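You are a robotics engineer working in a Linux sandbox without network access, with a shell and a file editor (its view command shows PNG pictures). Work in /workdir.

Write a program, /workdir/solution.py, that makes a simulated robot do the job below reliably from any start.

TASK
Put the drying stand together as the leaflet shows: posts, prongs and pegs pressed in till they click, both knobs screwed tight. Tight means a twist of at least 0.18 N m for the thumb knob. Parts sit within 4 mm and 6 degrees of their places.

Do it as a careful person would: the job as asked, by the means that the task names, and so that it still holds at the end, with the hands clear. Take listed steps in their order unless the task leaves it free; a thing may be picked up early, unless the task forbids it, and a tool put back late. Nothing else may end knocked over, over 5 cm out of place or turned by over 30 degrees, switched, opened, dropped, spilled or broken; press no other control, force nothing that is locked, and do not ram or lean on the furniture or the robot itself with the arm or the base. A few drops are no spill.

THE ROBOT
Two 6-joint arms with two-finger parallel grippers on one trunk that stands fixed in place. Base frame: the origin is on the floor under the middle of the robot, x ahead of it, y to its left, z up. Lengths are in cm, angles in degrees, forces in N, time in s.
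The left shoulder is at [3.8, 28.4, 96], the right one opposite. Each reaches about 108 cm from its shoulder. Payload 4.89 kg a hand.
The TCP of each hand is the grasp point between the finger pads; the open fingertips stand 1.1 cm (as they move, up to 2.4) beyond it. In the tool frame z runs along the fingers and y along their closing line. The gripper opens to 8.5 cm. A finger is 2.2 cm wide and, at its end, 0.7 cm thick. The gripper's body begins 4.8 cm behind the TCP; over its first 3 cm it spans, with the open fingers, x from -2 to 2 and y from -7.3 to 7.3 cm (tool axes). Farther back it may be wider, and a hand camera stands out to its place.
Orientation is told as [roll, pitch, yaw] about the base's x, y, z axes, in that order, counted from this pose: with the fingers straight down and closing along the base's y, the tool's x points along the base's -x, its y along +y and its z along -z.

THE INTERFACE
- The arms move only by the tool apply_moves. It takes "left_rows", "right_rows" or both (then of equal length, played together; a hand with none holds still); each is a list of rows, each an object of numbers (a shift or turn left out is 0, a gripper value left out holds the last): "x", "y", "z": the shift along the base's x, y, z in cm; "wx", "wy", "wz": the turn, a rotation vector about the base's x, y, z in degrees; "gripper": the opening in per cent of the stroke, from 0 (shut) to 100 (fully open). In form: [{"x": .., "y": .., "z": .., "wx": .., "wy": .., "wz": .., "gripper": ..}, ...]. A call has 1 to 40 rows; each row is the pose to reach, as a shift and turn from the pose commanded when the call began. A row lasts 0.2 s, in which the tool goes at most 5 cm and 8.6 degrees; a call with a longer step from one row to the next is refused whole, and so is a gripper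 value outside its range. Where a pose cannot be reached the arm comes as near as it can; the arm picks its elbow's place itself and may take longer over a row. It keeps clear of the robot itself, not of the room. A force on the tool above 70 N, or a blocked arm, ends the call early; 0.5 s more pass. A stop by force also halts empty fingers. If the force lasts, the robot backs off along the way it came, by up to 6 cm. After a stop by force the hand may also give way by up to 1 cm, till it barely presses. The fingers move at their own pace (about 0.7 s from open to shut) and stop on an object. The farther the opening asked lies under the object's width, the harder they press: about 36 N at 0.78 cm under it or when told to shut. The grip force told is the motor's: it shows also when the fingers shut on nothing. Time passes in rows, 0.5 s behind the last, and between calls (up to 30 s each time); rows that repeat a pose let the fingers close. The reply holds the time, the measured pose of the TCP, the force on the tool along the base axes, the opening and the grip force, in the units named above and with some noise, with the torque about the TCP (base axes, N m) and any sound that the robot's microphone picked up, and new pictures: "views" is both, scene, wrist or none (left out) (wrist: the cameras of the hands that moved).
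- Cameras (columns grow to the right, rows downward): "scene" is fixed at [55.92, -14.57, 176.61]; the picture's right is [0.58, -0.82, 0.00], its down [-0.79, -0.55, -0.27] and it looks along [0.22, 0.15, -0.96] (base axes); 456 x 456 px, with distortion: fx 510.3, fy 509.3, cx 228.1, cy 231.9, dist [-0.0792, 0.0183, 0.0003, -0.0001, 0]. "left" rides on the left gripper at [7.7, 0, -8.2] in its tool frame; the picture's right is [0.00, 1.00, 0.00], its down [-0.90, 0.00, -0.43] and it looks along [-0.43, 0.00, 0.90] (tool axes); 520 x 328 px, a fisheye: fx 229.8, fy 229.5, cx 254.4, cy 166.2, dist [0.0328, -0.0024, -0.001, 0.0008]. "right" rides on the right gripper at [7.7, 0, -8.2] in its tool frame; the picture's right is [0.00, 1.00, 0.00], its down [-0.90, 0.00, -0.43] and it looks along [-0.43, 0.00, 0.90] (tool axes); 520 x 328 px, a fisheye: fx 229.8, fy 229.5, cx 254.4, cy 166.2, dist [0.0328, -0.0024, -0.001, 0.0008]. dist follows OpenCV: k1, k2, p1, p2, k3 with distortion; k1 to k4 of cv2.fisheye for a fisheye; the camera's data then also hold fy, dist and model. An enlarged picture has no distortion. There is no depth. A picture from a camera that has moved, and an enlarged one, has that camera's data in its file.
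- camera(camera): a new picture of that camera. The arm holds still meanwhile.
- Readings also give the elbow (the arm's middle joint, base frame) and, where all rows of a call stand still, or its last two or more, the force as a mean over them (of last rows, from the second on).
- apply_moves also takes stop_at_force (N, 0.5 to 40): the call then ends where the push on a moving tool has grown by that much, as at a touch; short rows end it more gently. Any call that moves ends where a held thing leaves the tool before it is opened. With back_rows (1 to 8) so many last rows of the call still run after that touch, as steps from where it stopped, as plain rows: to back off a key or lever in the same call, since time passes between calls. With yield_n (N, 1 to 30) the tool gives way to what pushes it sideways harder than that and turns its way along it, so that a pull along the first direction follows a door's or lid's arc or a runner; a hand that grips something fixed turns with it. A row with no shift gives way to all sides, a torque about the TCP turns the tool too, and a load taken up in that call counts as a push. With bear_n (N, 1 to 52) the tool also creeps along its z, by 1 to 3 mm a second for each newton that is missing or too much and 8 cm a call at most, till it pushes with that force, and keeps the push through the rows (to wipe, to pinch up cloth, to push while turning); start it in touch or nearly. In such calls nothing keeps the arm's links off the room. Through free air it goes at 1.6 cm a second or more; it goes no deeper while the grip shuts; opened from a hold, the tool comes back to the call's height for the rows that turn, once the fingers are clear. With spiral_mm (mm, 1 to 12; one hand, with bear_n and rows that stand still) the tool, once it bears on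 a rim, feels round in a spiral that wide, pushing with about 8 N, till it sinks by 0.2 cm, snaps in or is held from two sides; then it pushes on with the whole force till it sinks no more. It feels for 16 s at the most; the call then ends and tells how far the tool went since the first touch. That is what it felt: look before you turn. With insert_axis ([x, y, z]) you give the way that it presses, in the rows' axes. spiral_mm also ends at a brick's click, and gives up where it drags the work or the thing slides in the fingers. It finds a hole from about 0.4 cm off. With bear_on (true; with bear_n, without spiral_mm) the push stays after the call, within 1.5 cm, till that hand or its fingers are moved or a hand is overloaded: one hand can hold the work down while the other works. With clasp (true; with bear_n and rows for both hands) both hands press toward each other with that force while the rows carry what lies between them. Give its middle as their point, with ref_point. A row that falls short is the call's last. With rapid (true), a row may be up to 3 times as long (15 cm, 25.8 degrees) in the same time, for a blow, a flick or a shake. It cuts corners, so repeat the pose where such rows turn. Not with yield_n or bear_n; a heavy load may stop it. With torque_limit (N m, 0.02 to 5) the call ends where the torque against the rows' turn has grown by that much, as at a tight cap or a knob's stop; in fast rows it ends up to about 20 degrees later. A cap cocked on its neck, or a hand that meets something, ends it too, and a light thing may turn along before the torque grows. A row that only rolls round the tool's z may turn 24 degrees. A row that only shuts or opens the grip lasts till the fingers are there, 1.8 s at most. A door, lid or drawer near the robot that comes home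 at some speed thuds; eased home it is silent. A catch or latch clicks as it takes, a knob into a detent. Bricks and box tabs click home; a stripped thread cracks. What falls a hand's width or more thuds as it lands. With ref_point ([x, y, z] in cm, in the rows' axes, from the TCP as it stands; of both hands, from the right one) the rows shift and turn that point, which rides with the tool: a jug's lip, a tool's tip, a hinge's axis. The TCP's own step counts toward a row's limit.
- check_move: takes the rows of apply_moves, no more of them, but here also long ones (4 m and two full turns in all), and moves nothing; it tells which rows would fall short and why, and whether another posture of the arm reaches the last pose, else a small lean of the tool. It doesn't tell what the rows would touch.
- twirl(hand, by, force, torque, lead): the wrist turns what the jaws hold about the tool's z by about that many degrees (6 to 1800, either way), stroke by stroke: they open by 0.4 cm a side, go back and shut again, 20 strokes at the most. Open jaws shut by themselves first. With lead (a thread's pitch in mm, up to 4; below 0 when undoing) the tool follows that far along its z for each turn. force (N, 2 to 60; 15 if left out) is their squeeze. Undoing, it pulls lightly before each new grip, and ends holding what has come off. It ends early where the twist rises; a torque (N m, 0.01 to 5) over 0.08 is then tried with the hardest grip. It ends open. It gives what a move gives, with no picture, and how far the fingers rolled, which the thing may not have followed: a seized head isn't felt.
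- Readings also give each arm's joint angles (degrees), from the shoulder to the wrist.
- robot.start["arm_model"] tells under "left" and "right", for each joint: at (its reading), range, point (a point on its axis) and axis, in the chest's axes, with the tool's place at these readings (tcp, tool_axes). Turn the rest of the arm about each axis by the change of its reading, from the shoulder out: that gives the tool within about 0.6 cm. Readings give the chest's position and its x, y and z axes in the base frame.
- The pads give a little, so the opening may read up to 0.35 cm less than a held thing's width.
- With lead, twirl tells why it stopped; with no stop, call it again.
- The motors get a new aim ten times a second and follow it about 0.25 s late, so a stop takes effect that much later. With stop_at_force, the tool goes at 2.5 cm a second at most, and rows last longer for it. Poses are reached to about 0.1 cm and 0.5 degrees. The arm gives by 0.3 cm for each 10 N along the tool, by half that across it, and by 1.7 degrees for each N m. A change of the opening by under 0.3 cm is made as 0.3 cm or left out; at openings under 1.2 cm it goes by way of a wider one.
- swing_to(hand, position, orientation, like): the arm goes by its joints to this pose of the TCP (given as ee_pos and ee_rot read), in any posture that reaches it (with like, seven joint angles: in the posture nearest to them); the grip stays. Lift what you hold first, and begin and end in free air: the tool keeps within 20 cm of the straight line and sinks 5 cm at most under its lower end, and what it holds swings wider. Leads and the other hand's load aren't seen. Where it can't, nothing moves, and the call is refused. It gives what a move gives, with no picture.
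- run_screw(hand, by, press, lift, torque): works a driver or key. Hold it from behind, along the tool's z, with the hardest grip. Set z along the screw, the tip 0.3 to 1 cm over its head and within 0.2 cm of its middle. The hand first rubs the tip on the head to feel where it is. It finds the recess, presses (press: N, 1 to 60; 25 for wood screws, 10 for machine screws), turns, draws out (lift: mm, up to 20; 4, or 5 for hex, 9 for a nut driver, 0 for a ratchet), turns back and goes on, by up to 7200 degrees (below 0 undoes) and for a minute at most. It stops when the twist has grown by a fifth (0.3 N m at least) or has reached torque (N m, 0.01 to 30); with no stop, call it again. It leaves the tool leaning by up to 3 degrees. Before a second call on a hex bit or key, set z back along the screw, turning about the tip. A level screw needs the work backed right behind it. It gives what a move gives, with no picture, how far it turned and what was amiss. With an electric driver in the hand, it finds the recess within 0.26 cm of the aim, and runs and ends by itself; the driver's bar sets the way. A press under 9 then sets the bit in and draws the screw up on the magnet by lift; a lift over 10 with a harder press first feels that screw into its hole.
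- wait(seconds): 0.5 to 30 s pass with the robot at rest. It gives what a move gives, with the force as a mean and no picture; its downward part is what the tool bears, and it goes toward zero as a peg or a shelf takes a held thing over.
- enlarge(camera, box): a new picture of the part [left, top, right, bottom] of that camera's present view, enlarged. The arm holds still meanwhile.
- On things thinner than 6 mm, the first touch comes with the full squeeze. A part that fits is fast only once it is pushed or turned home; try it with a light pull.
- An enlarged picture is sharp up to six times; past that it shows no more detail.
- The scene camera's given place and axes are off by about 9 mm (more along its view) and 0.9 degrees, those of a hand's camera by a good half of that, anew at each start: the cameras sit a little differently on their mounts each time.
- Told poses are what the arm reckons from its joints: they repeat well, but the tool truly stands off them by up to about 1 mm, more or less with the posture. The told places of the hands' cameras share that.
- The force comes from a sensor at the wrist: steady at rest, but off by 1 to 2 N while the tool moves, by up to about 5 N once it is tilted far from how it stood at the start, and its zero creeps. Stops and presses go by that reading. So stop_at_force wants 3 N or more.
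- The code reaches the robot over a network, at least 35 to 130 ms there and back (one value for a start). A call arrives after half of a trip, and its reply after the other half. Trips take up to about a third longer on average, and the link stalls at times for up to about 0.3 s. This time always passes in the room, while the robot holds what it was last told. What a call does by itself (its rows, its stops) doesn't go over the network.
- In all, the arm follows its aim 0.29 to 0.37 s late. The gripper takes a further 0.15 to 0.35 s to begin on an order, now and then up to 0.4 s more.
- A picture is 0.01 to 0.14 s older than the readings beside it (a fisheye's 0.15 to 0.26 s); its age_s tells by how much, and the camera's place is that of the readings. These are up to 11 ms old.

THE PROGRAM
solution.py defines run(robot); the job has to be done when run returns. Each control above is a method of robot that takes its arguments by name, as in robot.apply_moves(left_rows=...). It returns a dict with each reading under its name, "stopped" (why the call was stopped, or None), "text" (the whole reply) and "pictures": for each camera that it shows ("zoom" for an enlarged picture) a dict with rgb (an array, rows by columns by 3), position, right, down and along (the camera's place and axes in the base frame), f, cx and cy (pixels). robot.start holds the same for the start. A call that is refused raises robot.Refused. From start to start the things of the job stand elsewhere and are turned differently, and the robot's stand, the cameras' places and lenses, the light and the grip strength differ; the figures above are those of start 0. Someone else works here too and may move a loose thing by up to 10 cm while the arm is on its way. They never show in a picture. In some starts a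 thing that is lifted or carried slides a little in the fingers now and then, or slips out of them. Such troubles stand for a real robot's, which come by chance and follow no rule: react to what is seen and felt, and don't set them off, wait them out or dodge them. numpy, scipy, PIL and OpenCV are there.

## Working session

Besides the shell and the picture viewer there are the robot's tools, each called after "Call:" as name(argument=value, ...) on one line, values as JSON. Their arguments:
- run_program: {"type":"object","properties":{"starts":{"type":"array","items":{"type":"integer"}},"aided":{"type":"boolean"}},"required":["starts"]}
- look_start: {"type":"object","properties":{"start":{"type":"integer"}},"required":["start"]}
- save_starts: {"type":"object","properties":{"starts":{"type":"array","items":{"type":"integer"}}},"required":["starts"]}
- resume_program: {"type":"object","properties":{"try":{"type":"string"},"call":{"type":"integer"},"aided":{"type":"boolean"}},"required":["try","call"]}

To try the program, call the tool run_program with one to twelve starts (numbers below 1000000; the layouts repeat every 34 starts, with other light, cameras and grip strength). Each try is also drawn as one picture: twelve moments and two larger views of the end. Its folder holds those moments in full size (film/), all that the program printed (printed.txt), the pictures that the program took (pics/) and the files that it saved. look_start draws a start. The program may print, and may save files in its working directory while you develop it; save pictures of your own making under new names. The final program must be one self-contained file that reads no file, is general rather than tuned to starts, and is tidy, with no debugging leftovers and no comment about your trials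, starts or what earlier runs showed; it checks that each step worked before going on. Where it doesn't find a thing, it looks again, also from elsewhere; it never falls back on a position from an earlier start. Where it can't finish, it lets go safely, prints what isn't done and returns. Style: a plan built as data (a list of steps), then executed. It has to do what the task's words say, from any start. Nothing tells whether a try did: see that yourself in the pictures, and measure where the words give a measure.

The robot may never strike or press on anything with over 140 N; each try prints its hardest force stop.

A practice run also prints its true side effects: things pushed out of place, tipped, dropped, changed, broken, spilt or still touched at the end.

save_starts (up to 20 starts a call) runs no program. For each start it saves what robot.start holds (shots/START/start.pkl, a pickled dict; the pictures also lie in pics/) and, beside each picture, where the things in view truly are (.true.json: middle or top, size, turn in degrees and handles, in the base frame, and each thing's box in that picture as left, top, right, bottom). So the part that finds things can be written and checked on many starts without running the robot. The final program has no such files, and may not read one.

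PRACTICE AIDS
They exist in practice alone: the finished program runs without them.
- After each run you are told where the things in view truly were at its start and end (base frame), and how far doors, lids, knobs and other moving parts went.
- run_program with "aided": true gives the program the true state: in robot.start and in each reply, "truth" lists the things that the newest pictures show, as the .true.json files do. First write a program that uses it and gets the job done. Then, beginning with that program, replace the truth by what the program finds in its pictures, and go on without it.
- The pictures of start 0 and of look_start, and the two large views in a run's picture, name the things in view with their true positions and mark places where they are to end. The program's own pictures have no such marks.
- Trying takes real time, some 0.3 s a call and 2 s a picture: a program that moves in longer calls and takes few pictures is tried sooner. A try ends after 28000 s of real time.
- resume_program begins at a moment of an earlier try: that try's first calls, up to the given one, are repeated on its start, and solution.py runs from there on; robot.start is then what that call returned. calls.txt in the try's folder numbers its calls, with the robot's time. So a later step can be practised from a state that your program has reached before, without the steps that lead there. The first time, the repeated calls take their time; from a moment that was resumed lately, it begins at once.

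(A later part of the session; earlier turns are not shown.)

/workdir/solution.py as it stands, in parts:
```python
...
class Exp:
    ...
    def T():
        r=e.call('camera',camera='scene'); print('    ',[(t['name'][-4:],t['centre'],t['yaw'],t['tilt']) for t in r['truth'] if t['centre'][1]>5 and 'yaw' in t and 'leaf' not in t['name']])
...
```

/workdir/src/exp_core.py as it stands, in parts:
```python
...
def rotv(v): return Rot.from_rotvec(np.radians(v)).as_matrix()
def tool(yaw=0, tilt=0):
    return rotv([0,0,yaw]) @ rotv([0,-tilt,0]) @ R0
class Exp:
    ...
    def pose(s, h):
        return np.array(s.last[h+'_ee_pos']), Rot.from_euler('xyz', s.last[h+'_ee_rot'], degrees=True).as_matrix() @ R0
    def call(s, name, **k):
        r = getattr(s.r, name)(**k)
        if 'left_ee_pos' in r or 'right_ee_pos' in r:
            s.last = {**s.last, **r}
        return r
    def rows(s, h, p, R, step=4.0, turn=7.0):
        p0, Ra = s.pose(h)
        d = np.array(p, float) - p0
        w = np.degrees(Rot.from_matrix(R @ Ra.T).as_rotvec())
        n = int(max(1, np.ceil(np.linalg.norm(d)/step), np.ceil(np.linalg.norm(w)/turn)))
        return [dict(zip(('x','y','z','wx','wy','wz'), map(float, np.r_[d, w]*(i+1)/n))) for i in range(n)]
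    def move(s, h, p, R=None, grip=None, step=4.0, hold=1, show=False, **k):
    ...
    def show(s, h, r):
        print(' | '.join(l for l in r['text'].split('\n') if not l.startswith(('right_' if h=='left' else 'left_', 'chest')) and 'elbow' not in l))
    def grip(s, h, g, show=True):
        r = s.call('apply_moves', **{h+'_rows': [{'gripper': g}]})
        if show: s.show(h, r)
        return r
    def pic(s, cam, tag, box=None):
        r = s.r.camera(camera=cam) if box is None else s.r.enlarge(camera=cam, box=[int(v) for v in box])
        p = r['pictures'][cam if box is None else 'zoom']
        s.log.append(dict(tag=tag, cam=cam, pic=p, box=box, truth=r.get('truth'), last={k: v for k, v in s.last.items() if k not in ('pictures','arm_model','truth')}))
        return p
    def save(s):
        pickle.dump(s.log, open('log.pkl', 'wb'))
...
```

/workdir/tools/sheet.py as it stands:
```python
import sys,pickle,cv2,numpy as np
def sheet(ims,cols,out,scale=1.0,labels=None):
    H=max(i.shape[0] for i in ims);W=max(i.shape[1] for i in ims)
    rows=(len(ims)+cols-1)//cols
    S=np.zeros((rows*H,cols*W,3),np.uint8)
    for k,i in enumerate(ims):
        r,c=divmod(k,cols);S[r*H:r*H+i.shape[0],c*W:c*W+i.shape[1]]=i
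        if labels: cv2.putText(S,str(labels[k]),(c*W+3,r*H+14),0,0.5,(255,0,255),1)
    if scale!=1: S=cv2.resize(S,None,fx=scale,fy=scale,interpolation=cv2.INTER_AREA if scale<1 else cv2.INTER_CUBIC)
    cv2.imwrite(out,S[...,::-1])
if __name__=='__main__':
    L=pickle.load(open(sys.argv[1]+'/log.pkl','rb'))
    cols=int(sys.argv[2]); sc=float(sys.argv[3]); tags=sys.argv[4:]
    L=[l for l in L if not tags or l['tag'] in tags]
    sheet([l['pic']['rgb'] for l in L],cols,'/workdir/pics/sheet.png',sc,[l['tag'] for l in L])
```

Call:
resume_program(try="runs/009_start0", call=70, aided=true)

```text
start 0: the program ran to its end; ended at 295 s after 21 calls; force stops 0; side effects: none; picture: runs/011_start0/film.png
truly, at the start (base frame, cm): drying stand base middle [81.4, 21.4, 76.1], turned -91.0 degrees; cloth rail middle [76.2, -16.5, 76.4], turned -90.0 degrees; chopstick holder middle [82.3, -2.0, 79.2], turned 1.0 degrees; wooden post middle [87.7, -4.0, 84.3], turned -90.0 degrees; thumb knob middle [70.6, -14.7, 75.0], turned -93.0 degrees; wooden post middle [87.7, -9.0, 84.3], turned -90.0 degrees; thumb knob middle [80.2, -14.7, 75.8], turned 178.0 degrees; bottle prong middle [87.7, -14.0, 82.6], turned 180.0 degrees; bottle prong middle [87.7, -19.0, 82.6], turned -180.0 degrees; glass peg middle [87.7, -24.0, 79.8], turned -180.0 degrees; glass peg middle [87.7, -29.0, 79.8], turned -180.0 degrees
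truly, at the end (base frame, cm): drying stand base middle [81.4, 21.4, 76.1], turned -91.0 degrees; cloth rail middle [86.1, 21.5, 92.4], turned -91.0 degrees; chopstick holder middle [82.3, -2.0, 79.2], turned 2.0 degrees; wooden post middle [85.9, 9.4, 84.3], turned -91.0 degrees; thumb knob middle [86.1, 33.4, 94.0], turned -108.0 degrees; wooden post middle [86.1, 33.4, 84.3], turned -91.0 degrees; thumb knob middle [80.2, -14.7, 75.8], turned 178.0 degrees; bottle prong middle [87.7, -14.0, 82.6], turned -180.0 degrees; bottle prong middle [87.7, -19.0, 82.6], turned -180.0 degrees; glass peg middle [87.7, -24.0, 79.8], turned -180.0 degrees; glass peg middle [87.7, -29.0, 79.8], turned -180.0 degrees; tea towel middle [99.5, 48.3, 75.7], its own corners [[103.4, 61.1, 74.1], [100.6, 51.8, 74.1], [88.6, 39.1, 74.1], [109.9, 42.7, 74.1]], 30% lying open; drying stand leaflet middle [111.4, 5.7, 87.3], turned -76.0 degrees
, 95.76] | ee_rot: [0.2, 0.3, -14.0] | contact_force: [-0.4, 0.1, 0.2] | mean force: [-0.35, 0.25, 0.4] | ft_torque: [-0.02, -0.06, 0.0] | finger_gap: 4.67
     [('base', [81.4, 21.4, 76.1], -91.0, 0), ('rail', [86.1, 21.5, 92.4], -91.0, 0), ('post', [85.9, 9.4, 84.3], -91.0, 0), ('knob', [86.1, 33.4, 94.0], -107.0, 0), ('post', [86.1, 33.4, 84.3], -91.0, 0)]
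time: 283.9 | ee_pos: [86.14, 33.33, 95.77] | ee_rot: [0.2, 0.3, -14.0] | contact_force: [-0.3, 0.0, 0.7] | mean force: [-0.35, 0.17, 0.3] | ft_torque: [-0.06, 0.0, -0.01] | finger_gap: 3.0
time: 285.2 | ee_pos: [86.15, 33.32, 95.76] | ee_rot: [0.4, 0.5, -14.4] | contact_force: [-1.8, 0.3, 11.0] | mean force: [-1.58, 0.2, 10.56] | ft_torque: [-0.16, -0.03, 0.31] | finger_gap: 3.0
time: 286.5 | ee_pos: [86.16, 33.32, 95.76] | ee_rot: [0.5, 0.5, -14.6] | contact_force: [-1.6, 0.2, 11.0] | mean force: [-1.54, -0.04, 10.86] | ft_torque: [-0.12, 0.0, 0.21] | finger_gap: 3.0
time: 287.8 | ee_pos: [86.16, 33.32, 95.76] | ee_rot: [0.5, 0.5, -14.7] | contact_force: [-1.8, -0.1, 9.0] | mean force: [-1.72, 0.12, 9.16] | ft_torque: [-0.09, -0.02, 0.15] | finger_gap: 3.0
time: 289.1 | ee_pos: [86.16, 33.32, 95.76] | ee_rot: [0.5, 0.6, -14.7] | contact_force: [-1.6, 0.7, 7.5] | mean force: [-1.61, 0.13, 7.46] | ft_torque: [0.03, -0.02, 0.15] | finger_gap: 3.0
time: 290.5 | ee_pos: [86.17, 33.32, 95.77] | ee_rot: [0.4, 0.6, -14.8] | contact_force: [-1.3, 0.5, 5.8] | mean force: [-1.37, 0.17, 5.8] | ft_torque: [-0.12, -0.01, 0.14] | finger_gap: 3.0
time: 291.8 | ee_pos: [86.17, 33.32, 95.77] | ee_rot: [0.4, 0.6, -14.8] | contact_force: [-0.9, 0.0, 4.0] | mean force: [-1.21, 0.2, 4.05] | ft_torque: [-0.12, -0.03, 0.09] | finger_gap: 3.0
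     [('base', [81.4, 21.4, 76.1], -91.0, 0), ('rail', [86.1, 21.5, 92.4], -91.0, 0), ('post', [85.9, 9.4, 84.3], -91.0, 0), ('knob', [86.2, 33.4, 94.0], -108.0, 0), ('post', [86.1, 33.4, 84.3], -91.0, 0)]
time: 293.2 | ee_pos: [86.17, 33.32, 95.77] | ee_rot: [0.4, 0.6, -14.8] | contact_force: [-2.1, 0.1, 13.1] | mean force: [-1.9, 0.32, 12.82] | ft_torque: [-0.06, 0.11, 0.08] | finger_gap: 3.0
time: 294.9 | ee_pos: [86.16, 33.32, 95.76] | ee_rot: [0.4, 0.6, -14.8] | contact_force: [-0.4, 0.1, 0.1] | mean force: [-0.28, 0.17, 0.43] | ft_torque: [-0.02, -0.06, 0.0] | finger_gap: 4.67
     [('base', [81.4, 21.4, 76.1], -91.0, 0), ('rail', [86.1, 21.5, 92.4], -91.0, 0), ('post', [85.9, 9.4, 84.3], -91.0, 0), ('knob', [86.1, 33.4, 94.0], -108.0, 0), ('post', [86.1, 33.4, 84.3], -91.0, 0)]
```

```bash
cd /workdir; cat > tools/pr.sh <<'EOF'
#!/bin/bash
d=$(ls -d /workdir/runs/* | tail -1); echo $d
sed -e 's/contact_force[^|]*| //' -e 's/the commanded pose now lies.*//' -e 's/ft_torque/tq/; s/finger_gap/gap/; s/mean force/F/; s/ee_//g' $d/printed.txt | cut -c1-${1:-230}
EOF
chmod +x tools/pr.sh; tools/pr.sh
```

```text
/workdir/runs/011_start0
time: 269.7 | pos: [86.14, 33.33, 95.79] | rot: [0.3, 0.8, -0.1] | F: [-0.61, 1.12, -0.32] | tq: [-0.18, -0.06, -0.01] | gap: 2.96
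time: 271.2 | pos: [86.16, 33.33, 95.79] | rot: [0.3, 0.5, 0.0] | F: [-1.88, 1.35, 12.08] | tq: [-0.18, 0.0, 0.0] | gap: 2.96
time: 272.9 | pos: [86.16, 33.33, 95.79] | rot: [0.2, 0.5, -2.5] | F: [-2.94, 0.57, 14.67] | tq: [0.06, -0.08, 0.15] | gap: 2.96
time: 274.7 | pos: [86.16, 33.33, 95.78] | rot: [0.2, 0.5, -5.7] | F: [-1.86, 0.49, 13.88] | tq: [-0.09, 0.09, 0.21] | gap: 2.96
time: 276.4 | pos: [86.15, 33.33, 95.78] | rot: [0.2, 0.3, -8.3] | F: [-1.65, 0.88, 14.65] | tq: [-0.13, 0.1, 0.23] | gap: 3.0
time: 278.1 | pos: [86.15, 33.33, 95.78] | rot: [0.2, 0.3, -11.2] | F: [-1.7, 0.89, 13.94] | tq: [-0.13, -0.01, 0.28] | gap: 3.0
time: 279.8 | pos: [86.16, 33.33, 95.76] | rot: [0.2, 0.4, -14.0] | F: [-1.95, 0.46, 14.07] | tq: [-0.12, 0.03, 0.31] | gap: 3.0
     [('base', [81.4, 21.4, 76.1], -91.0, 0), ('rail', [86.1, 21.5, 92.4], -91.0, 0), ('post', [85.9, 9.4, 84.3], -91.0, 0), ('knob', [86.2, 33.4, 94.0], -108.0, 0), ('post', [86.1, 33.4, 84.3], -91.0, 0)]
time: 281.9 | pos: [86.14, 33.33, 95.76] | rot: [0.2, 0.3, -14.0] | F: [-0.35, 0.25, 0.4] | tq: [-0.02, -0.06, 0.0] | gap: 4.67
     [('base', [81.4, 21.4, 76.1], -91.0, 0), ('rail', [86.1, 21.5, 92.4], -91.0, 0), ('post', [85.9, 9.4, 84.3], -91.0, 0), ('knob', [86.1, 33.4, 94.0], -107.0, 0), ('post', [86.1, 33.4, 84.3], -91.0, 0)]
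time: 283.9 | pos: [86.14, 33.33, 95.77] | rot: [0.2, 0.3, -14.0] | F: [-0.35, 0.17, 0.3] | tq: [-0.06, 0.0, -0.01] | gap: 3.0
time: 285.2 | pos: [86.15, 33.32, 95.76] | rot: [0.4, 0.5, -14.4] | F: [-1.58, 0.2, 10.56] | tq: [-0.16, -0.03, 0.31] | gap: 3.0
time: 286.5 | pos: [86.16, 33.32, 95.76] | rot: [0.5, 0.5, -14.6] | F: [-1.54, -0.04, 10.86] | tq: [-0.12, 0.0, 0.21] | gap: 3.0
time: 287.8 | pos: [86.16, 33.32, 95.76] | rot: [0.5, 0.5, -14.7] | F: [-1.72, 0.12, 9.16] | tq: [-0.09, -0.02, 0.15] | gap: 3.0
time: 289.1 | pos: [86.16, 33.32, 95.76] | rot: [0.5, 0.6, -14.7] | F: [-1.61, 0.13, 7.46] | tq: [0.03, -0.02, 0.15] | gap: 3.0
time: 290.5 | pos: [86.17, 33.32, 95.77] | rot: [0.4, 0.6, -14.8] | F: [-1.37, 0.17, 5.8] | tq: [-0.12, -0.01, 0.14] | gap: 3.0
time: 291.8 | pos: [86.17, 33.32, 95.77] | rot: [0.4, 0.6, -14.8] | F: [-1.21, 0.2, 4.05] | tq: [-0.12, -0.03, 0.09] | gap: 3.0
     [('base', [81.4, 21.4, 76.1], -91.0, 0), ('rail', [86.1, 21.5, 92.4], -91.0, 0), ('post', [85.9, 9.4, 84.3], -91.0, 0), ('knob', [86.2, 33.4, 94.0], -108.0, 0), ('post', [86.1, 33.4, 84.3], -91.0, 0)]
time: 293.2 | pos: [86.17, 33.32, 95.77] | rot: [0.4, 0.6, -14.8] | F: [-1.9, 0.32, 12.82] | tq: [-0.06, 0.11, 0.08] | gap: 3.0
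time: 294.9 | pos: [86.16, 33.32, 95.76] | rot: [0.4, 0.6, -14.8] | F: [-0.28, 0.17, 0.43] | tq: [-0.02, -0.06, 0.0] | gap: 4.67
     [('base', [81.4, 21.4, 76.1], -91.0, 0), ('rail', [86.1, 21.5, 92.4], -91.0, 0), ('post', [85.9, 9.4, 84.3], -91.0, 0), ('knob', [86.1, 33.4, 94.0], -108.0, 0), ('post', [86.1, 33.4, 84.3], -91.0, 0)]
```

```bash
cd /workdir
cat src/exp_core.py - > solution.py <<'EOF'
def run(robot):
    e = Exp(robot); H='left'
    e.move('right', [55,-45,110], tool())
    R=tool(0,20)
    e.move(H,[80,20,100],R,hold=3)
    Rc=None
    def tip(r=None):
        p=e.r.camera(camera=H)['pictures'][H]
        M=np.c_[p['right'],p['down'],p['along']]
        return p['position'],M
    p0,M0=tip(); loc=M0.T@(np.array([80,20,100-17.])-p0); ref=np.array([80,20,83.])
    def step(label,rows,**k):
        nonlocal ref
        t0=time.time()
        r=e.call('apply_moves',left_rows=rows,**k); t1=time.time()
        ref=ref+[rows[-1].get(a,0) for a in 'xyz']
        p,M=tip()
        print(label,'tip err mm',((p+M@loc-ref)*10).round(2),'tcp',((np.array(r['left_ee_pos'])-ref-[0,0,17])*10).round(2),r['left_ee_rot'],r['time'],round(t1-t0,2),round(time.time()-t1,2))
    for i in range(3): step('still',[{}]*2)
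    for i in range(6): step('z-.2',[{'z':-.2}]*2)
    for i in range(4): step('x+.05',[{'x':.05}]*2)
    for i in range(4): step('x-.05',[{'x':-.05}]*2)
    for i in range(4): step('y+.05',[{'y':.05}]*2)
    for i in range(4): step('y-.05',[{'y':-.05}]*2)
    for i in range(3): step('z+.3',[{'z':.3}]*2); step('z-.3',[{'z':-.3}]*2)
    for i in range(3): step('z+2',[{'z':1},{'z':2},{'z':2}]); step('z-2',[{'z':-1},{'z':-2},{'z':-2}])
    for i in range(4): step('slow',[{'z':-.1*k} for k in range(1,6)],stop_at_force=4)
EOF
```

```text
(no output)
```

Call:
run_program(starts=[0])

```text
start 0: the program ran to its end; ended at 57 s after 85 calls; force stops 0; side effects: none; picture: runs/012_start0/film.png
truly, at the start (base frame, cm): drying stand base middle [81.4, 21.4, 76.1], turned -91.0 degrees; cloth rail middle [76.2, -16.5, 76.4], turned -90.0 degrees; chopstick holder middle [82.3, -2.0, 79.2], turned 1.0 degrees; wooden post middle [87.7, -4.0, 84.3], turned -90.0 degrees; thumb knob middle [70.6, -14.7, 75.0], turned -93.0 degrees; wooden post middle [87.7, -9.0, 84.3], turned -90.0 degrees; thumb knob middle [80.2, -14.7, 75.8], turned 178.0 degrees; bottle prong middle [87.7, -14.0, 82.6], turned 180.0 degrees; bottle prong middle [87.7, -19.0, 82.6], turned -180.0 degrees; glass peg middle [87.7, -24.0, 79.8], turned -180.0 degrees; glass peg middle [87.7, -29.0, 79.8], turned -180.0 degrees
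truly, at the end (base frame, cm): drying stand base middle [81.4, 21.4, 76.1], turned -91.0 degrees; cloth rail middle [76.2, -16.5, 76.4], turned -90.0 degrees; chopstick holder middle [82.3, -2.0, 79.2], turned 1.0 degrees; wooden post middle [87.7, -4.0, 84.3], turned -90.0 degrees; thumb knob middle [70.6, -14.7, 75.0], turned -93.0 degrees; wooden post middle [87.7, -9.0, 84.3], turned -90.0 degrees; thumb knob middle [80.2, -14.7, 75.8], turned 178.0 degrees; bottle prong middle [87.7, -14.0, 82.6], turned 180.0 degrees; bottle prong middle [87.7, -19.0, 82.6], turned -180.0 degrees; glass peg middle [87.7, -24.0, 79.8], turned -180.0 degrees; glass peg middle [87.7, -29.0, 79.8], turned -180.0 degrees; drying stand leaflet middle [111.4, 5.7, 87.3], turned -76.0 degrees; tea towel middle [99.5, 48.3, 75.7], its own corners [[103.4, 61.1, 74.1], [100.6, 51.8, 74.1], [88.6, 39.1, 74.1], [109.9, 42.7, 74.1]], 30% lying open; parts board middle [82.5, -16.5, 75.3], turned -90.0 degrees
.0] 19.6 0.96 0.99
x-.05 tip err mm [-0.26  0.66  0.46] tcp [-0.4  0.3 -0.1] [-0.1, -19.9, 0.0] 20.8 0.98 0.98
x-.05 tip err mm [0.24 0.66 0.36] tcp [ 0.1  0.3 -0.2] [-0.1, -19.9, 0.0] 22.0 1.01 1.0
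x-.05 tip err mm [0.1  0.01 0.41] tcp [ 0.  -0.4 -0.1] [0.0, -19.9, 0.0] 23.2 1.16 1.26
x-.05 tip err mm [-0.13  0.94  0.48] tcp [-0.3  0.7  0. ] [-0.1, -19.9, 0.0] 24.4 1.07 0.97
y+.05 tip err mm [-0.13  0.34  0.48] tcp [-0.4  0.1  0. ] [0.0, -19.9, 0.0] 25.6 0.96 0.98
y+.05 tip err mm [-0.13 -0.16  0.48] tcp [-0.4 -0.3  0. ] [0.0, -19.9, 0.0] 26.8 0.98 1.01
y+.05 tip err mm [0.14 0.79 0.36] tcp [0.  0.5 0.2] [-0.1, -19.9, 0.0] 28.0 1.05 0.98
y+.05 tip err mm [0.14 0.29 0.36] tcp [ 0.  -0.1  0.1] [0.0, -19.9, 0.0] 29.2 1.04 1.16
y-.05 tip err mm [0.14 0.79 0.36] tcp [0.  0.4 0.1] [0.0, -19.9, 0.0] 30.4 1.06 0.94
y-.05 tip err mm [0.14 1.29 0.36] tcp [0.  0.9 0.1] [0.0, -19.9, 0.0] 31.6 1.01 0.93
y-.05 tip err mm [-0.13  0.4   0.48] tcp [-0.2  0.   0. ] [0.0, -19.9, 0.0] 32.8 0.97 0.99
y-.05 tip err mm [-0.13  0.89  0.48] tcp [-0.1  0.5  0.1] [0.0, -19.9, 0.0] 34.0 1.06 0.99
z+.3 tip err mm [-0.29  0.85  0.45] tcp [ 0.   0.6 -0.1] [0.0, -19.9, 0.0] 35.2 1.05 1.14
z-.3 tip err mm [0.07 1.02 0.52] tcp [-0.3  0.6  0.2] [0.0, -19.9, 0.0] 36.4 1.0 0.94
z+.3 tip err mm [-0.26  0.87  0.66] tcp [0.  0.6 0.3] [0.0, -19.9, 0.0] 37.6 1.01 1.06
z-.3 tip err mm [-0.2   0.75  0.79] tcp [0.  0.6 0.3] [0.0, -19.9, 0.0] 38.9 0.95 0.96
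z+.3 tip err mm [0.08 0.65 0.73] tcp [ 0.   0.7 -0.1] [0.0, -19.9, 0.0] 40.1 1.02 0.95
z-.3 tip err mm [-0.06  0.95  0.66] tcp [0.1 0.7 0.3] [0.0, -19.9, 0.0] 41.3 1.0 1.15
z+2 tip err mm [-0.39  1.17  0.65] tcp [-0.3  0.5  0.1] [-0.1, -19.9, 0.0] 42.7 1.2 1.18
z-2 tip err mm [-0.06  0.98  0.7 ] tcp [-0.3  0.6  0.5] [0.0, -19.9, 0.0] 44.3 1.25 1.03
z+2 tip err mm [-0.45  0.79  0.58] tcp [-0.5  0.7  0. ] [0.0, -19.9, 0.0] 45.7 1.27 1.05
z-2 tip err mm [-0.06  0.58  0.7 ] tcp [-0.2  0.2  0.1] [0.0, -19.9, 0.0] 47.1 1.21 1.26
z+2 tip err mm [-0.38  0.63  0.67] tcp [-0.4  0.3  0.2] [0.0, -19.9, 0.0] 48.5 1.17 1.11
z-2 tip err mm [-0.23  0.73  0.18] tcp [-0.4  0.3 -0.3] [0.0, -19.9, 0.0] 49.9 1.2 1.11
slow tip err mm [-0.36  0.69  0.46] tcp [-0.5  0.4 -0.1] [0.0, -19.9, 0.0] 51.7 1.46 1.06
slow tip err mm [-0.36  0.39  0.86] tcp [-0.4  0.4  0.3] [0.0, -19.9, 0.0] 53.5 1.51 1.33
slow tip err mm [-0.09  0.66  0.55] tcp [-0.1  0.6  0. ] [0.0, -19.9, 0.0] 55.3 1.66 1.1
slow tip err mm [-0.23  0.73  0.48] tcp [-0.4  0.2  0. ] [0.0, -19.9, 0.0] 57.1 1.5 1.1
```

```bash
cd /workdir; tools/pr.sh
```

```text
/workdir/runs/012_start0
still tip err mm [-0.02 -0.01 -0.  ] tcp [-0.2 -0.3 -0.5] [0.0, -19.9, 0.0] 5.2 1.06 1.16
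still tip err mm [ 0.   -0.01 -0.01] tcp [-0.2 -0.3 -0.5] [0.0, -19.9, 0.0] 6.4 0.97 0.94
still tip err mm [-0.02 -0.01 -0.  ] tcp [-0.2 -0.3 -0.5] [0.0, -19.9, 0.0] 7.6 1.12 1.03
z-.2 tip err mm [0.21 0.5  0.25] tcp [0.5 0.1 0.1] [-0.1, -19.9, 0.0] 8.8 1.06 1.02
z-.2 tip err mm [0.3  0.44 0.29] tcp [ 0.3 -0.2 -0.1] [0.0, -19.9, 0.0] 10.1 1.02 1.06
z-.2 tip err mm [0.37 0.5  0.38] tcp [ 0.2  0.1 -0.1] [-0.1, -19.9, 0.0] 11.2 1.21 1.31
z-.2 tip err mm [0.4  0.53 0.49] tcp [ 0.2  0.  -0.3] [0.0, -19.9, 0.0] 12.4 1.01 1.03
z-.2 tip err mm [0.34 0.48 0.26] tcp [ 0.3 -0.1 -0.3] [-0.1, -19.9, 0.0] 13.6 1.02 1.07
z-.2 tip err mm [0.14 0.25 0.06] tcp [ 0.2  0.  -0.3] [0.0, -19.9, 0.0] 14.8 1.16 1.08
x+.05 tip err mm [-0.36  0.25  0.06] tcp [-0.3  0.  -0.3] [0.0, -19.9, 0.0] 16.0 0.96 1.0
x+.05 tip err mm [-0.03  0.46  0.48] tcp [ 0.   0.5 -0.2] [-0.1, -19.9, 0.0] 17.2 0.97 1.26
x+.05 tip err mm [-0.52  0.46  0.6 ] tcp [-0.6  0.4 -0.1] [0.0, -19.9, 0.0] 18.4 0.95 0.99
x+.05 tip err mm [0.31 0.34 0.55] tcp [0.3 0.2 0.1] [0.0, -19.9, 0.0] 19.6 0.96 0.99
x-.05 tip err mm [-0.26  0.66  0.46] tcp [-0.4  0.3 -0.1] [-0.1, -19.9, 0.0] 20.8 0.98 0.98
x-.05 tip err mm [0.24 0.66 0.36] tcp [ 0.1  0.3 -0.2] [-0.1, -19.9, 0.0] 22.0 1.01 1.0
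x-.05 tip err mm [0.1  0.01 0.41] tcp [ 0.  -0.4 -0.1] [0.0, -19.9, 0.0] 23.2 1.16 1.26
x-.05 tip err mm [-0.13  0.94  0.48] tcp [-0.3  0.7  0. ] [-0.1, -19.9, 0.0] 24.4 1.07 0.97
y+.05 tip err mm [-0.13  0.34  0.48] tcp [-0.4  0.1  0. ] [0.0, -19.9, 0.0] 25.6 0.96 0.98
y+.05 tip err mm [-0.13 -0.16  0.48] tcp [-0.4 -0.3  0. ] [0.0, -19.9, 0.0] 26.8 0.98 1.01
y+.05 tip err mm [0.14 0.79 0.36] tcp [0.  0.5 0.2] [-0.1, -19.9, 0.0] 28.0 1.05 0.98
y+.05 tip err mm [0.14 0.29 0.36] tcp [ 0.  -0.1  0.1] [0.0, -19.9, 0.0] 29.2 1.04 1.16
y-.05 tip err mm [0.14 0.79 0.36] tcp [0.  0.4 0.1] [0.0, -19.9, 0.0] 30.4 1.06 0.94
y-.05 tip err mm [0.14 1.29 0.36] tcp [0.  0.9 0.1] [0.0, -19.9, 0.0] 31.6 1.01 0.93
y-.05 tip err mm [-0.13  0.4   0.48] tcp [-0.2  0.   0. ] [0.0, -19.9, 0.0] 32.8 0.97 0.99
y-.05 tip err mm [-0.13  0.89  0.48] tcp [-0.1  0.5  0.1] [0.0, -19.9, 0.0] 34.0 1.06 0.99
z+.3 tip err mm [-0.29  0.85  0.45] tcp [ 0.   0.6 -0.1] [0.0, -19.9, 0.0] 35.2 1.05 1.14
z-.3 tip err mm [0.07 1.02 0.52] tcp [-0.3  0.6  0.2] [0.0, -19.9, 0.0] 36.4 1.0 0.94
z+.3 tip err mm [-0.26  0.87  0.66] tcp [0.  0.6 0.3] [0.0, -19.9, 0.0] 37.6 1.01 1.06
z-.3 tip err mm [-0.2   0.75  0.79] tcp [0.  0.6 0.3] [0.0, -19.9, 0.0] 38.9 0.95 0.96
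z+.3 tip err mm [0.08 0.65 0.73] tcp [ 0.   0.7 -0.1] [0.0, -19.9, 0.0] 40.1 1.02 0.95
z-.3 tip err mm [-0.06  0.95  0.66] tcp [0.1 0.7 0.3] [0.0, -19.9, 0.0] 41.3 1.0 1.15
z+2 tip err mm [-0.39  1.17  0.65] tcp [-0.3  0.5  0.1] [-0.1, -19.9, 0.0] 42.7 1.2 1.18
z-2 tip err mm [-0.06  0.98  0.7 ] tcp [-0.3  0.6  0.5] [0.0, -19.9, 0.0] 44.3 1.25 1.03
z+2 tip err mm [-0.45  0.79  0.58] tcp [-0.5  0.7  0. ] [0.0, -19.9, 0.0] 45.7 1.27 1.05
z-2 tip err mm [-0.06  0.58  0.7 ] tcp [-0.2  0.2  0.1] [0.0, -19.9, 0.0] 47.1 1.21 1.26
z+2 tip err mm [-0.38  0.63  0.67] tcp [-0.4  0.3  0.2] [0.0, -19.9, 0.0] 48.5 1.17 1.11
z-2 tip err mm [-0.23  0.73  0.18] tcp [-0.4  0.3 -0.3] [0.0, -19.9, 0.0] 49.9 1.2 1.11
slow tip err mm [-0.36  0.69  0.46] tcp [-0.5  0.4 -0.1] [0.0, -19.9, 0.0] 51.7 1.46 1.06
slow tip err mm [-0.36  0.39  0.86] tcp [-0.4  0.4  0.3] [0.0, -19.9, 0.0] 53.5 1.51 1.33
slow tip err mm [-0.09  0.66  0.55] tcp [-0.1  0.6  0. ] [0.0, -19.9, 0.0] 55.3 1.66 1.1
slow tip err mm [-0.23  0.73  0.48] tcp [-0.4  0.2  0. ] [0.0, -19.9, 0.0] 57.1 1.5 1.1
```

```bash
cd /workdir
cat src/exp_core.py - > solution.py <<'EOF'
def run(robot):
    e = Exp(robot)
    B=np.array([81.47,21.32,77.5]); RB=rotv([0,0,-90.6])
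    def T(n):
        r=e.call('camera',camera='scene'); print('    ',[(t['name'][-4:],t['centre'],t['yaw'],t['tilt']) for t in r['truth'] if t['centre'][1]>5 and (n in t['name'] or 'base' in t['name'])])
    def trial(H,S,z0,z1,R,n,offs,box):
        for k,o in enumerate(offs):
            e.move(H,[S[0]+o[0],S[1]+o[1],z0],R,hold=2)
            if k==0: e.pic(H,n+'above',box)
            r=e.move(H,[S[0]+o[0],S[1]+o[1],z1],R,step=0.4,stop_at_force=3.5); print(n,o,e.pose(H)[0])
            if e.pose(H)[0][2]>z1+1:
                e.pic(H,n+f'rim{k}',box)
                r=e.call('apply_moves',**{H+'_rows':[{}]*3},bear_n=10,insert_axis=[0,0,-1],spiral_mm=3); e.show(H,r); T(n)
            if k<len(offs)-1:
                e.call('apply_moves',**{H+'_rows':[{'z':z} for z in (1,2,3,4,4)]})
        for f in (8,11,14,17,20,23,26):
            r=e.call('apply_moves',**{H+'_rows':[{}]*5},bear_n=f,insert_axis=[0,0,-1]); e.show(H,r)
            if 'heard' in r['text']: break
        e.pic(H,n+'in',box); T(n)
        e.grip(H,40,False); e.call('apply_moves',**{H+'_rows':[{'z':z} for z in (2,4,6,8,8)]})
    H='left'; R=tool(0,20); y=-4
    e.move(H,[80,y+5,102],R,grip=36); e.move(H,[87.7,y,97],R,hold=2); e.move(H,[87.7,y,91.7],R,hold=2); e.grip(H,0,False)
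    e.move(H,[87.7,y,95.5],R,step=1.5,hold=2)
    trial(H,B+RB@np.array([12,4.6,0]),95,91,rotv([0,0,-.6])@R,'post',[(.15,0),(0,-.15),(-.15,.15)],[209,20,299,110])
    e.move(H,[65,35,105],tool())
    H='right'; R=tool(30,20)
    for y,zg,n,hx in ((-14,88.6,'prong',-7.0),(-24,83.1,'peg',6.6)):
        e.move(H,[80,y-3,100],R,grip=30); e.move(H,[87.7,y,zg+7],R,hold=2); e.pic(H,n+'hover',[174,40,334,200]); e.move(H,[87.7,y,zg],R,hold=2,show=True); e.grip(H,0)
        e.move(H,[87.7,y,zg+4],R,step=1.5,hold=2); e.move(H,[84,y,99],R); e.move(H,[72,-5,100],R)
        R2=tool(40,35) if n=='prong' else R
        if n=='prong':
            hx=-7.0; 
        S=B+RB@np.array([hx,-3,0]); 
        if n=='prong':
            print(robot.check_move(right_rows=e.rows(H,[S[0],S[1],zg+4],R,step=500,turn=400))['text'])
        e.move(H,[S[0],S[1],zg+6],R,show=True)
        trial(H,S,zg+3,zg+0.2,R,n,[(0.1,0),(0,-.2),(0,0)],[209,40,299,130] if n=='prong' else [209,60,299,150])
        e.move(H,[70,0,103],R)
    e.save()
EOF
sed -i "s/H='right'; R=tool(30,20)/H='right'; R=tool(35,33)/" solution.py
```

```text
(no output)
```

Call:
run_program(starts=[0], aided=true)

```text
start 0: the program ran to its end; ended at 234 s after 108 calls; force stops 0; side effects: none; picture: runs/013_start0/film.png
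truly, at the start (base frame, cm): drying stand base middle [81.4, 21.4, 76.1], turned -91.0 degrees; cloth rail middle [76.2, -16.5, 76.4], turned -90.0 degrees; chopstick holder middle [82.3, -2.0, 79.2], turned 1.0 degrees; wooden post middle [87.7, -4.0, 84.3], turned -90.0 degrees; thumb knob middle [70.6, -14.7, 75.0], turned -93.0 degrees; wooden post middle [87.7, -9.0, 84.3], turned -90.0 degrees; thumb knob middle [80.2, -14.7, 75.8], turned 178.0 degrees; bottle prong middle [87.7, -14.0, 82.6], turned 180.0 degrees; bottle prong middle [87.7, -19.0, 82.6], turned -180.0 degrees; glass peg middle [87.7, -24.0, 79.8], turned -180.0 degrees; glass peg middle [87.7, -29.0, 79.8], turned -180.0 degrees
truly, at the end (base frame, cm): drying stand base middle [81.4, 21.4, 76.1], turned -91.0 degrees; cloth rail middle [76.2, -16.5, 76.4], turned -90.0 degrees; chopstick holder middle [82.3, -2.0, 79.2], turned 1.0 degrees; wooden post middle [94.3, 8.8, 78.9], turned -94.0 degrees; thumb knob middle [70.6, -14.7, 75.0], turned -93.0 degrees; wooden post middle [87.7, -9.0, 84.3], turned -90.0 degrees; thumb knob middle [80.2, -14.7, 75.8], turned 178.0 degrees; bottle prong middle [87.7, 29.2, 78.1], turned 121.0 degrees; bottle prong middle [87.7, -19.0, 82.6], turned 180.0 degrees; glass peg middle [78.3, 14.8, 80.7], turned -178.0 degrees; glass peg middle [87.7, -29.0, 79.8], turned -180.0 degrees; parts board middle [82.5, -16.5, 75.3], turned -90.0 degrees
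78.41, 14.57, 85.36] | ee_rot: [-0.2, -32.9, 35.3] | contact_force: [2.5, -3.2, 1.9] | ft_torque: [0.39, 0.3, 0.3] | finger_gap: 1.27 | stopped in row 4 (right hand): the force on the tool changed by as much as was asked; the commanded pose now lies on the row's line, as far along as the tool got
peg (0, -0.2) [78.41 14.57 85.36]
time: 211.6 | ee_pos: [78.18, 14.7, 84.31] | ee_rot: [0.0, -32.9, 35.1] | contact_force: [2.6, -3.1, 1.9] | mean force: [1.87, -3.33, 7.5] | ft_torque: [0.31, 0.23, 0.26] | finger_gap: 1.27 | the right tool went since the first touch: [-0.22, 0.15, -1.05] | stopped in row 3 (right hand): it sank and bears again, or is held from two sides; the commanded pose is now the measured one
     [('base', [81.4, 21.4, 76.1], -91.0, 0), (' peg', [78.2, 14.7, 81.1], -178.0, 2)]
time: 216.3 | ee_pos: [78.36, 14.77, 85.33] | ee_rot: [0.1, -33.2, 35.1] | contact_force: [2.6, -3.0, 1.5] | ft_torque: [0.36, 0.3, 0.29] | finger_gap: 1.27 | stopped in row 5 (right hand): the force on the tool changed by as much as was asked; the commanded pose now lies on the row's line, as far along as the tool got
peg (0, 0) [78.36 14.77 85.33]
time: 221.8 | ee_pos: [78.16, 14.65, 84.27] | ee_rot: [0.4, -33.4, 34.9] | contact_force: [2.5, -3.1, 2.3] | mean force: [1.91, -3.13, 7.21] | ft_torque: [0.34, 0.24, 0.27] | finger_gap: 1.27 | the right tool went since the first touch: [-0.19, -0.13, -1.05] | stopped in row 3 (right hand): it sank and bears again, or is held from two sides; the commanded pose is now the measured one
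     [('base', [81.4, 21.4, 76.1], -91.0, 0), (' peg', [78.2, 14.7, 81.1], -178.0, 2)]
time: 223.5 | ee_pos: [78.16, 14.65, 84.27] | ee_rot: [0.4, -33.4, 34.9] | contact_force: [1.8, -3.8, 7.9] | mean force: [1.86, -3.83, 6.44] | ft_torque: [0.3, 0.34, 0.28] | finger_gap: 1.27
time: 225.3 | ee_pos: [78.15, 14.65, 84.26] | ee_rot: [0.4, -33.5, 34.9] | contact_force: [1.0, -4.4, 10.7] | mean force: [1.26, -4.25, 10.34] | ft_torque: [0.36, 0.33, 0.3] | finger_gap: 1.27
time: 227.0 | ee_pos: [78.14, 14.64, 84.2] | ee_rot: [0.4, -33.6, 34.9] | contact_force: [0.8, -4.7, 13.6] | mean force: [0.93, -4.44, 12.75] | ft_torque: [0.34, 0.38, 0.31] | finger_gap: 1.27
time: 228.7 | ee_pos: [78.18, 14.68, 83.84] | ee_rot: [0.3, -33.6, 34.9] | contact_force: [1.1, -4.6, 15.6] | mean force: [1.21, -4.13, 13.79] | ft_torque: [0.23, 0.43, 0.3] | finger_gap: 1.27 | heard: snap
     [('base', [81.4, 21.4, 76.1], -91.0, 0), (' peg', [78.2, 14.7, 80.7], -178.0, 2)]
```

```bash
cd /workdir; tools/pr.sh 250 | grep -v "stopped in row"; python3 tools/sheet.py $(ls -d runs/* | tail -1) 5 0.65
```

```text
/workdir/runs/013_start0
post (0.15, 0) [86.07  9.3  92.14]
time: 30.6 | pos: [86.28, 9.28, 92.04] | rot: [0.2, -19.9, -0.8] | F: [0.42, 0.19, 6.9] | tq: [0.1, 0.29, -0.01] | gap: 1.81 | the left tool went since the first touch: [0.22, -0.01, -0.08]
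     [('base', [81.4, 21.4, 76.1], -91.0, 0), ('post', [86.1, 9.3, 84.4], -91.0, 2)]
post (0, -0.15) [85.98  9.15 94.54]
time: 52.5 | pos: [86.25, 9.12, 94.48] | rot: [0.0, -19.6, -0.8] | F: [0.39, -0.04, 6.87] | tq: [0.01, 0.31, -0.02] | gap: 1.81 | the left tool went since the first touch: [0.27, -0.01, -0.08]
     [('base', [81.4, 21.4, 76.1], -91.0, 0), ('post', [85.9, 9.1, 86.9], -91.0, 3)]
post (-0.15, 0.15) [85.83  9.43 94.44]
time: 74.7 | pos: [86.04, 9.5, 94.36] | rot: [-0.2, -19.9, -0.8] | F: [0.88, -0.34, 6.92] | tq: [-0.07, 0.34, 0.01] | gap: 1.81 | the left tool went since the first touch: [0.21, 0.07, -0.07]
     [('base', [81.4, 21.4, 76.1], -91.0, 0), ('post', [85.7, 9.5, 86.9], -91.0, 3)]
time: 76.5 | pos: [86.06, 9.5, 94.36] | rot: [-0.2, -20.0, -0.3] | F: [-0.48, -0.92, 7.43] | tq: [-0.06, 0.25, 0.01] | gap: 1.81
time: 78.2 | pos: [86.03, 9.46, 94.35] | rot: [0.0, -20.2, -0.4] | F: [-0.22, -0.72, 9.49] | tq: [0.03, 0.26, 0.0] | gap: 1.81
time: 80.0 | pos: [86.12, 9.46, 94.33] | rot: [-0.2, -20.5, -0.3] | F: [0.19, -1.23, 12.91] | tq: [0.03, 0.19, 0.03] | gap: 1.81
time: 81.7 | pos: [86.15, 9.45, 94.32] | rot: [-0.2, -20.6, -0.3] | F: [0.86, -1.22, 15.73] | tq: [0.01, 0.15, 0.01] | gap: 1.81
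time: 83.4 | pos: [86.17, 9.47, 94.31] | rot: [-0.2, -20.8, -0.3] | F: [1.19, -1.47, 18.82] | tq: [0.03, 0.11, 0.01] | gap: 1.81
time: 85.1 | pos: [86.17, 9.48, 94.31] | rot: [-0.2, -21.0, -0.3] | F: [1.75, -1.35, 21.91] | tq: [0.05, 0.12, -0.01] | gap: 1.81
time: 86.9 | pos: [86.2, 9.47, 94.29] | rot: [-0.2, -21.3, -0.3] | F: [2.55, -0.67, 24.41] | tq: [0.01, 0.01, -0.03] | gap: 1.81
     [('base', [81.4, 21.4, 76.1], -91.0, 0), ('post', [85.8, 9.5, 86.9], -90.0, 4)]
time: 99.1 | pos: [87.67, -13.99, 88.66] | rot: [-0.1, -33.2, 35.2] | F: [2.18, -2.94, 1.65] | tq: [0.28, 0.28, 0.27] | gap: 2.6
time: 100.4 | pos: [87.66, -13.99, 88.66] | rot: [-0.1, -33.1, 35.2] | F: [2.03, -2.92, 1.44] | tq: [0.29, 0.3, 0.25] | gap: 1.27
every row is in reach
time: 107.9 | pos: [78.48, 28.33, 94.64] | rot: [-0.1, -33.0, 34.8] | tq: [0.38, 0.25, 0.27] | gap: 1.27
prong (0.1, 0) [78.63 28.4  89.59]
prong (0, -0.2) [78.51 28.16 90.95]
time: 133.3 | pos: [78.74, 28.31, 90.86] | rot: [0.3, -33.6, 34.5] | F: [2.1, -2.59, 8.47] | tq: [0.53, 0.28, 0.3] | gap: 1.27 | the right tool went since the first touch: [0.24, 0.17, -0.08]
     [('base', [81.4, 21.4, 76.1], -91.0, 0), ('rong', [78.6, 28.2, 84.9], -179.0, 3)]
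prong (0, 0) [78.49 28.38 90.86]
time: 155.4 | pos: [78.7, 28.52, 90.79] | rot: [0.4, -32.7, 34.5] | F: [2.16, -3.2, 8.58] | tq: [0.53, 0.65, 0.27] | gap: 1.23 | the right tool went since the first touch: [0.22, 0.16, -0.08]
     [('base', [81.4, 21.4, 76.1], -91.0, 0), ('rong', [78.4, 28.4, 84.9], -178.0, 4)]
time: 157.2 | pos: [78.71, 28.52, 90.79] | rot: [0.3, -32.8, 34.6] | F: [-0.01, -1.94, 8.18] | tq: [0.53, 0.6, 0.27] | gap: 1.23
time: 158.9 | pos: [78.71, 28.53, 90.79] | rot: [0.3, -32.8, 35.1] | F: [0.39, -2.2, 9.96] | tq: [0.37, 0.54, 0.24] | gap: 1.23
time: 160.6 | pos: [78.72, 28.55, 90.78] | rot: [0.3, -33.0, 35.1] | F: [0.56, -2.33, 12.77] | tq: [0.56, 0.71, 0.26] | gap: 1.23
time: 162.3 | pos: [78.71, 28.53, 90.78] | rot: [0.3, -33.2, 35.1] | F: [0.87, -2.34, 15.92] | tq: [0.74, 0.55, 0.29] | gap: 1.23
time: 164.0 | pos: [78.72, 28.54, 90.77] | rot: [0.3, -33.4, 35.1] | F: [1.15, -2.21, 18.81] | tq: [0.5, 0.43, 0.27] | gap: 1.23
time: 165.7 | pos: [78.75, 28.55, 90.76] | rot: [0.3, -33.5, 35.1] | F: [1.2, -1.94, 21.91] | tq: [0.46, 0.49, 0.28] | gap: 1.23
time: 167.5 | pos: [78.73, 28.55, 90.75] | rot: [0.2, -33.9, 35.1] | F: [1.81, -1.59, 25.35] | tq: [0.46, 0.46, 0.27] | gap: 1.23
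     [('base', [81.4, 21.4, 76.1], -91.0, 0), ('rong', [78.5, 28.4, 84.9], -178.0, 4)]
time: 180.1 | pos: [87.64, -23.97, 83.12] | rot: [-0.3, -33.0, 35.4] | F: [2.3, -3.15, 2.15] | tq: [0.26, 0.3, 0.28] | gap: 2.56
time: 181.6 | pos: [87.64, -23.98, 83.13] | rot: [0.3, -33.0, 35.1] | F: [2.01, -3.0, 2.06] | tq: [0.38, 0.27, 0.28] | gap: 1.27
time: 189.4 | pos: [78.41, 14.75, 89.08] | rot: [0.0, -32.8, 35.2] | tq: [0.41, 0.25, 0.28] | gap: 1.27
peg (0.1, 0) [78.53 14.75 85.41]
     [('base', [81.4, 21.4, 76.1], -91.0, 0), (' peg', [78.2, 14.8, 81.1], -177.0, 2)]
peg (0, -0.2) [78.41 14.57 85.36]
     [('base', [81.4, 21.4, 76.1], -91.0, 0), (' peg', [78.2, 14.7, 81.1], -178.0, 2)]
peg (0, 0) [78.36 14.77 85.33]
     [('base', [81.4, 21.4, 76.1], -91.0, 0), (' peg', [78.2, 14.7, 81.1], -178.0, 2)]
time: 223.5 | pos: [78.16, 14.65, 84.27] | rot: [0.4, -33.4, 34.9] | F: [1.86, -3.83, 6.44] | tq: [0.3, 0.34, 0.28] | gap: 1.27
time: 225.3 | pos: [78.15, 14.65, 84.26] | rot: [0.4, -33.5, 34.9] | F: [1.26, -4.25, 10.34] | tq: [0.36, 0.33, 0.3] | gap: 1.27
time: 227.0 | pos: [78.14, 14.64, 84.2] | rot: [0.4, -33.6, 34.9] | F: [0.93, -4.44, 12.75] | tq: [0.34, 0.38, 0.31] | gap: 1.27
time: 228.7 | pos: [78.18, 14.68, 83.84] | rot: [0.3, -33.6, 34.9] | F: [1.21, -4.13, 13.79] | tq: [0.23, 0.43, 0.3] | gap: 1.27 | heard: snap
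     [('base', [81.4, 21.4, 76.1], -91.0, 0), (' peg', [78.2, 14.7, 80.7], -178.0, 2)]
```

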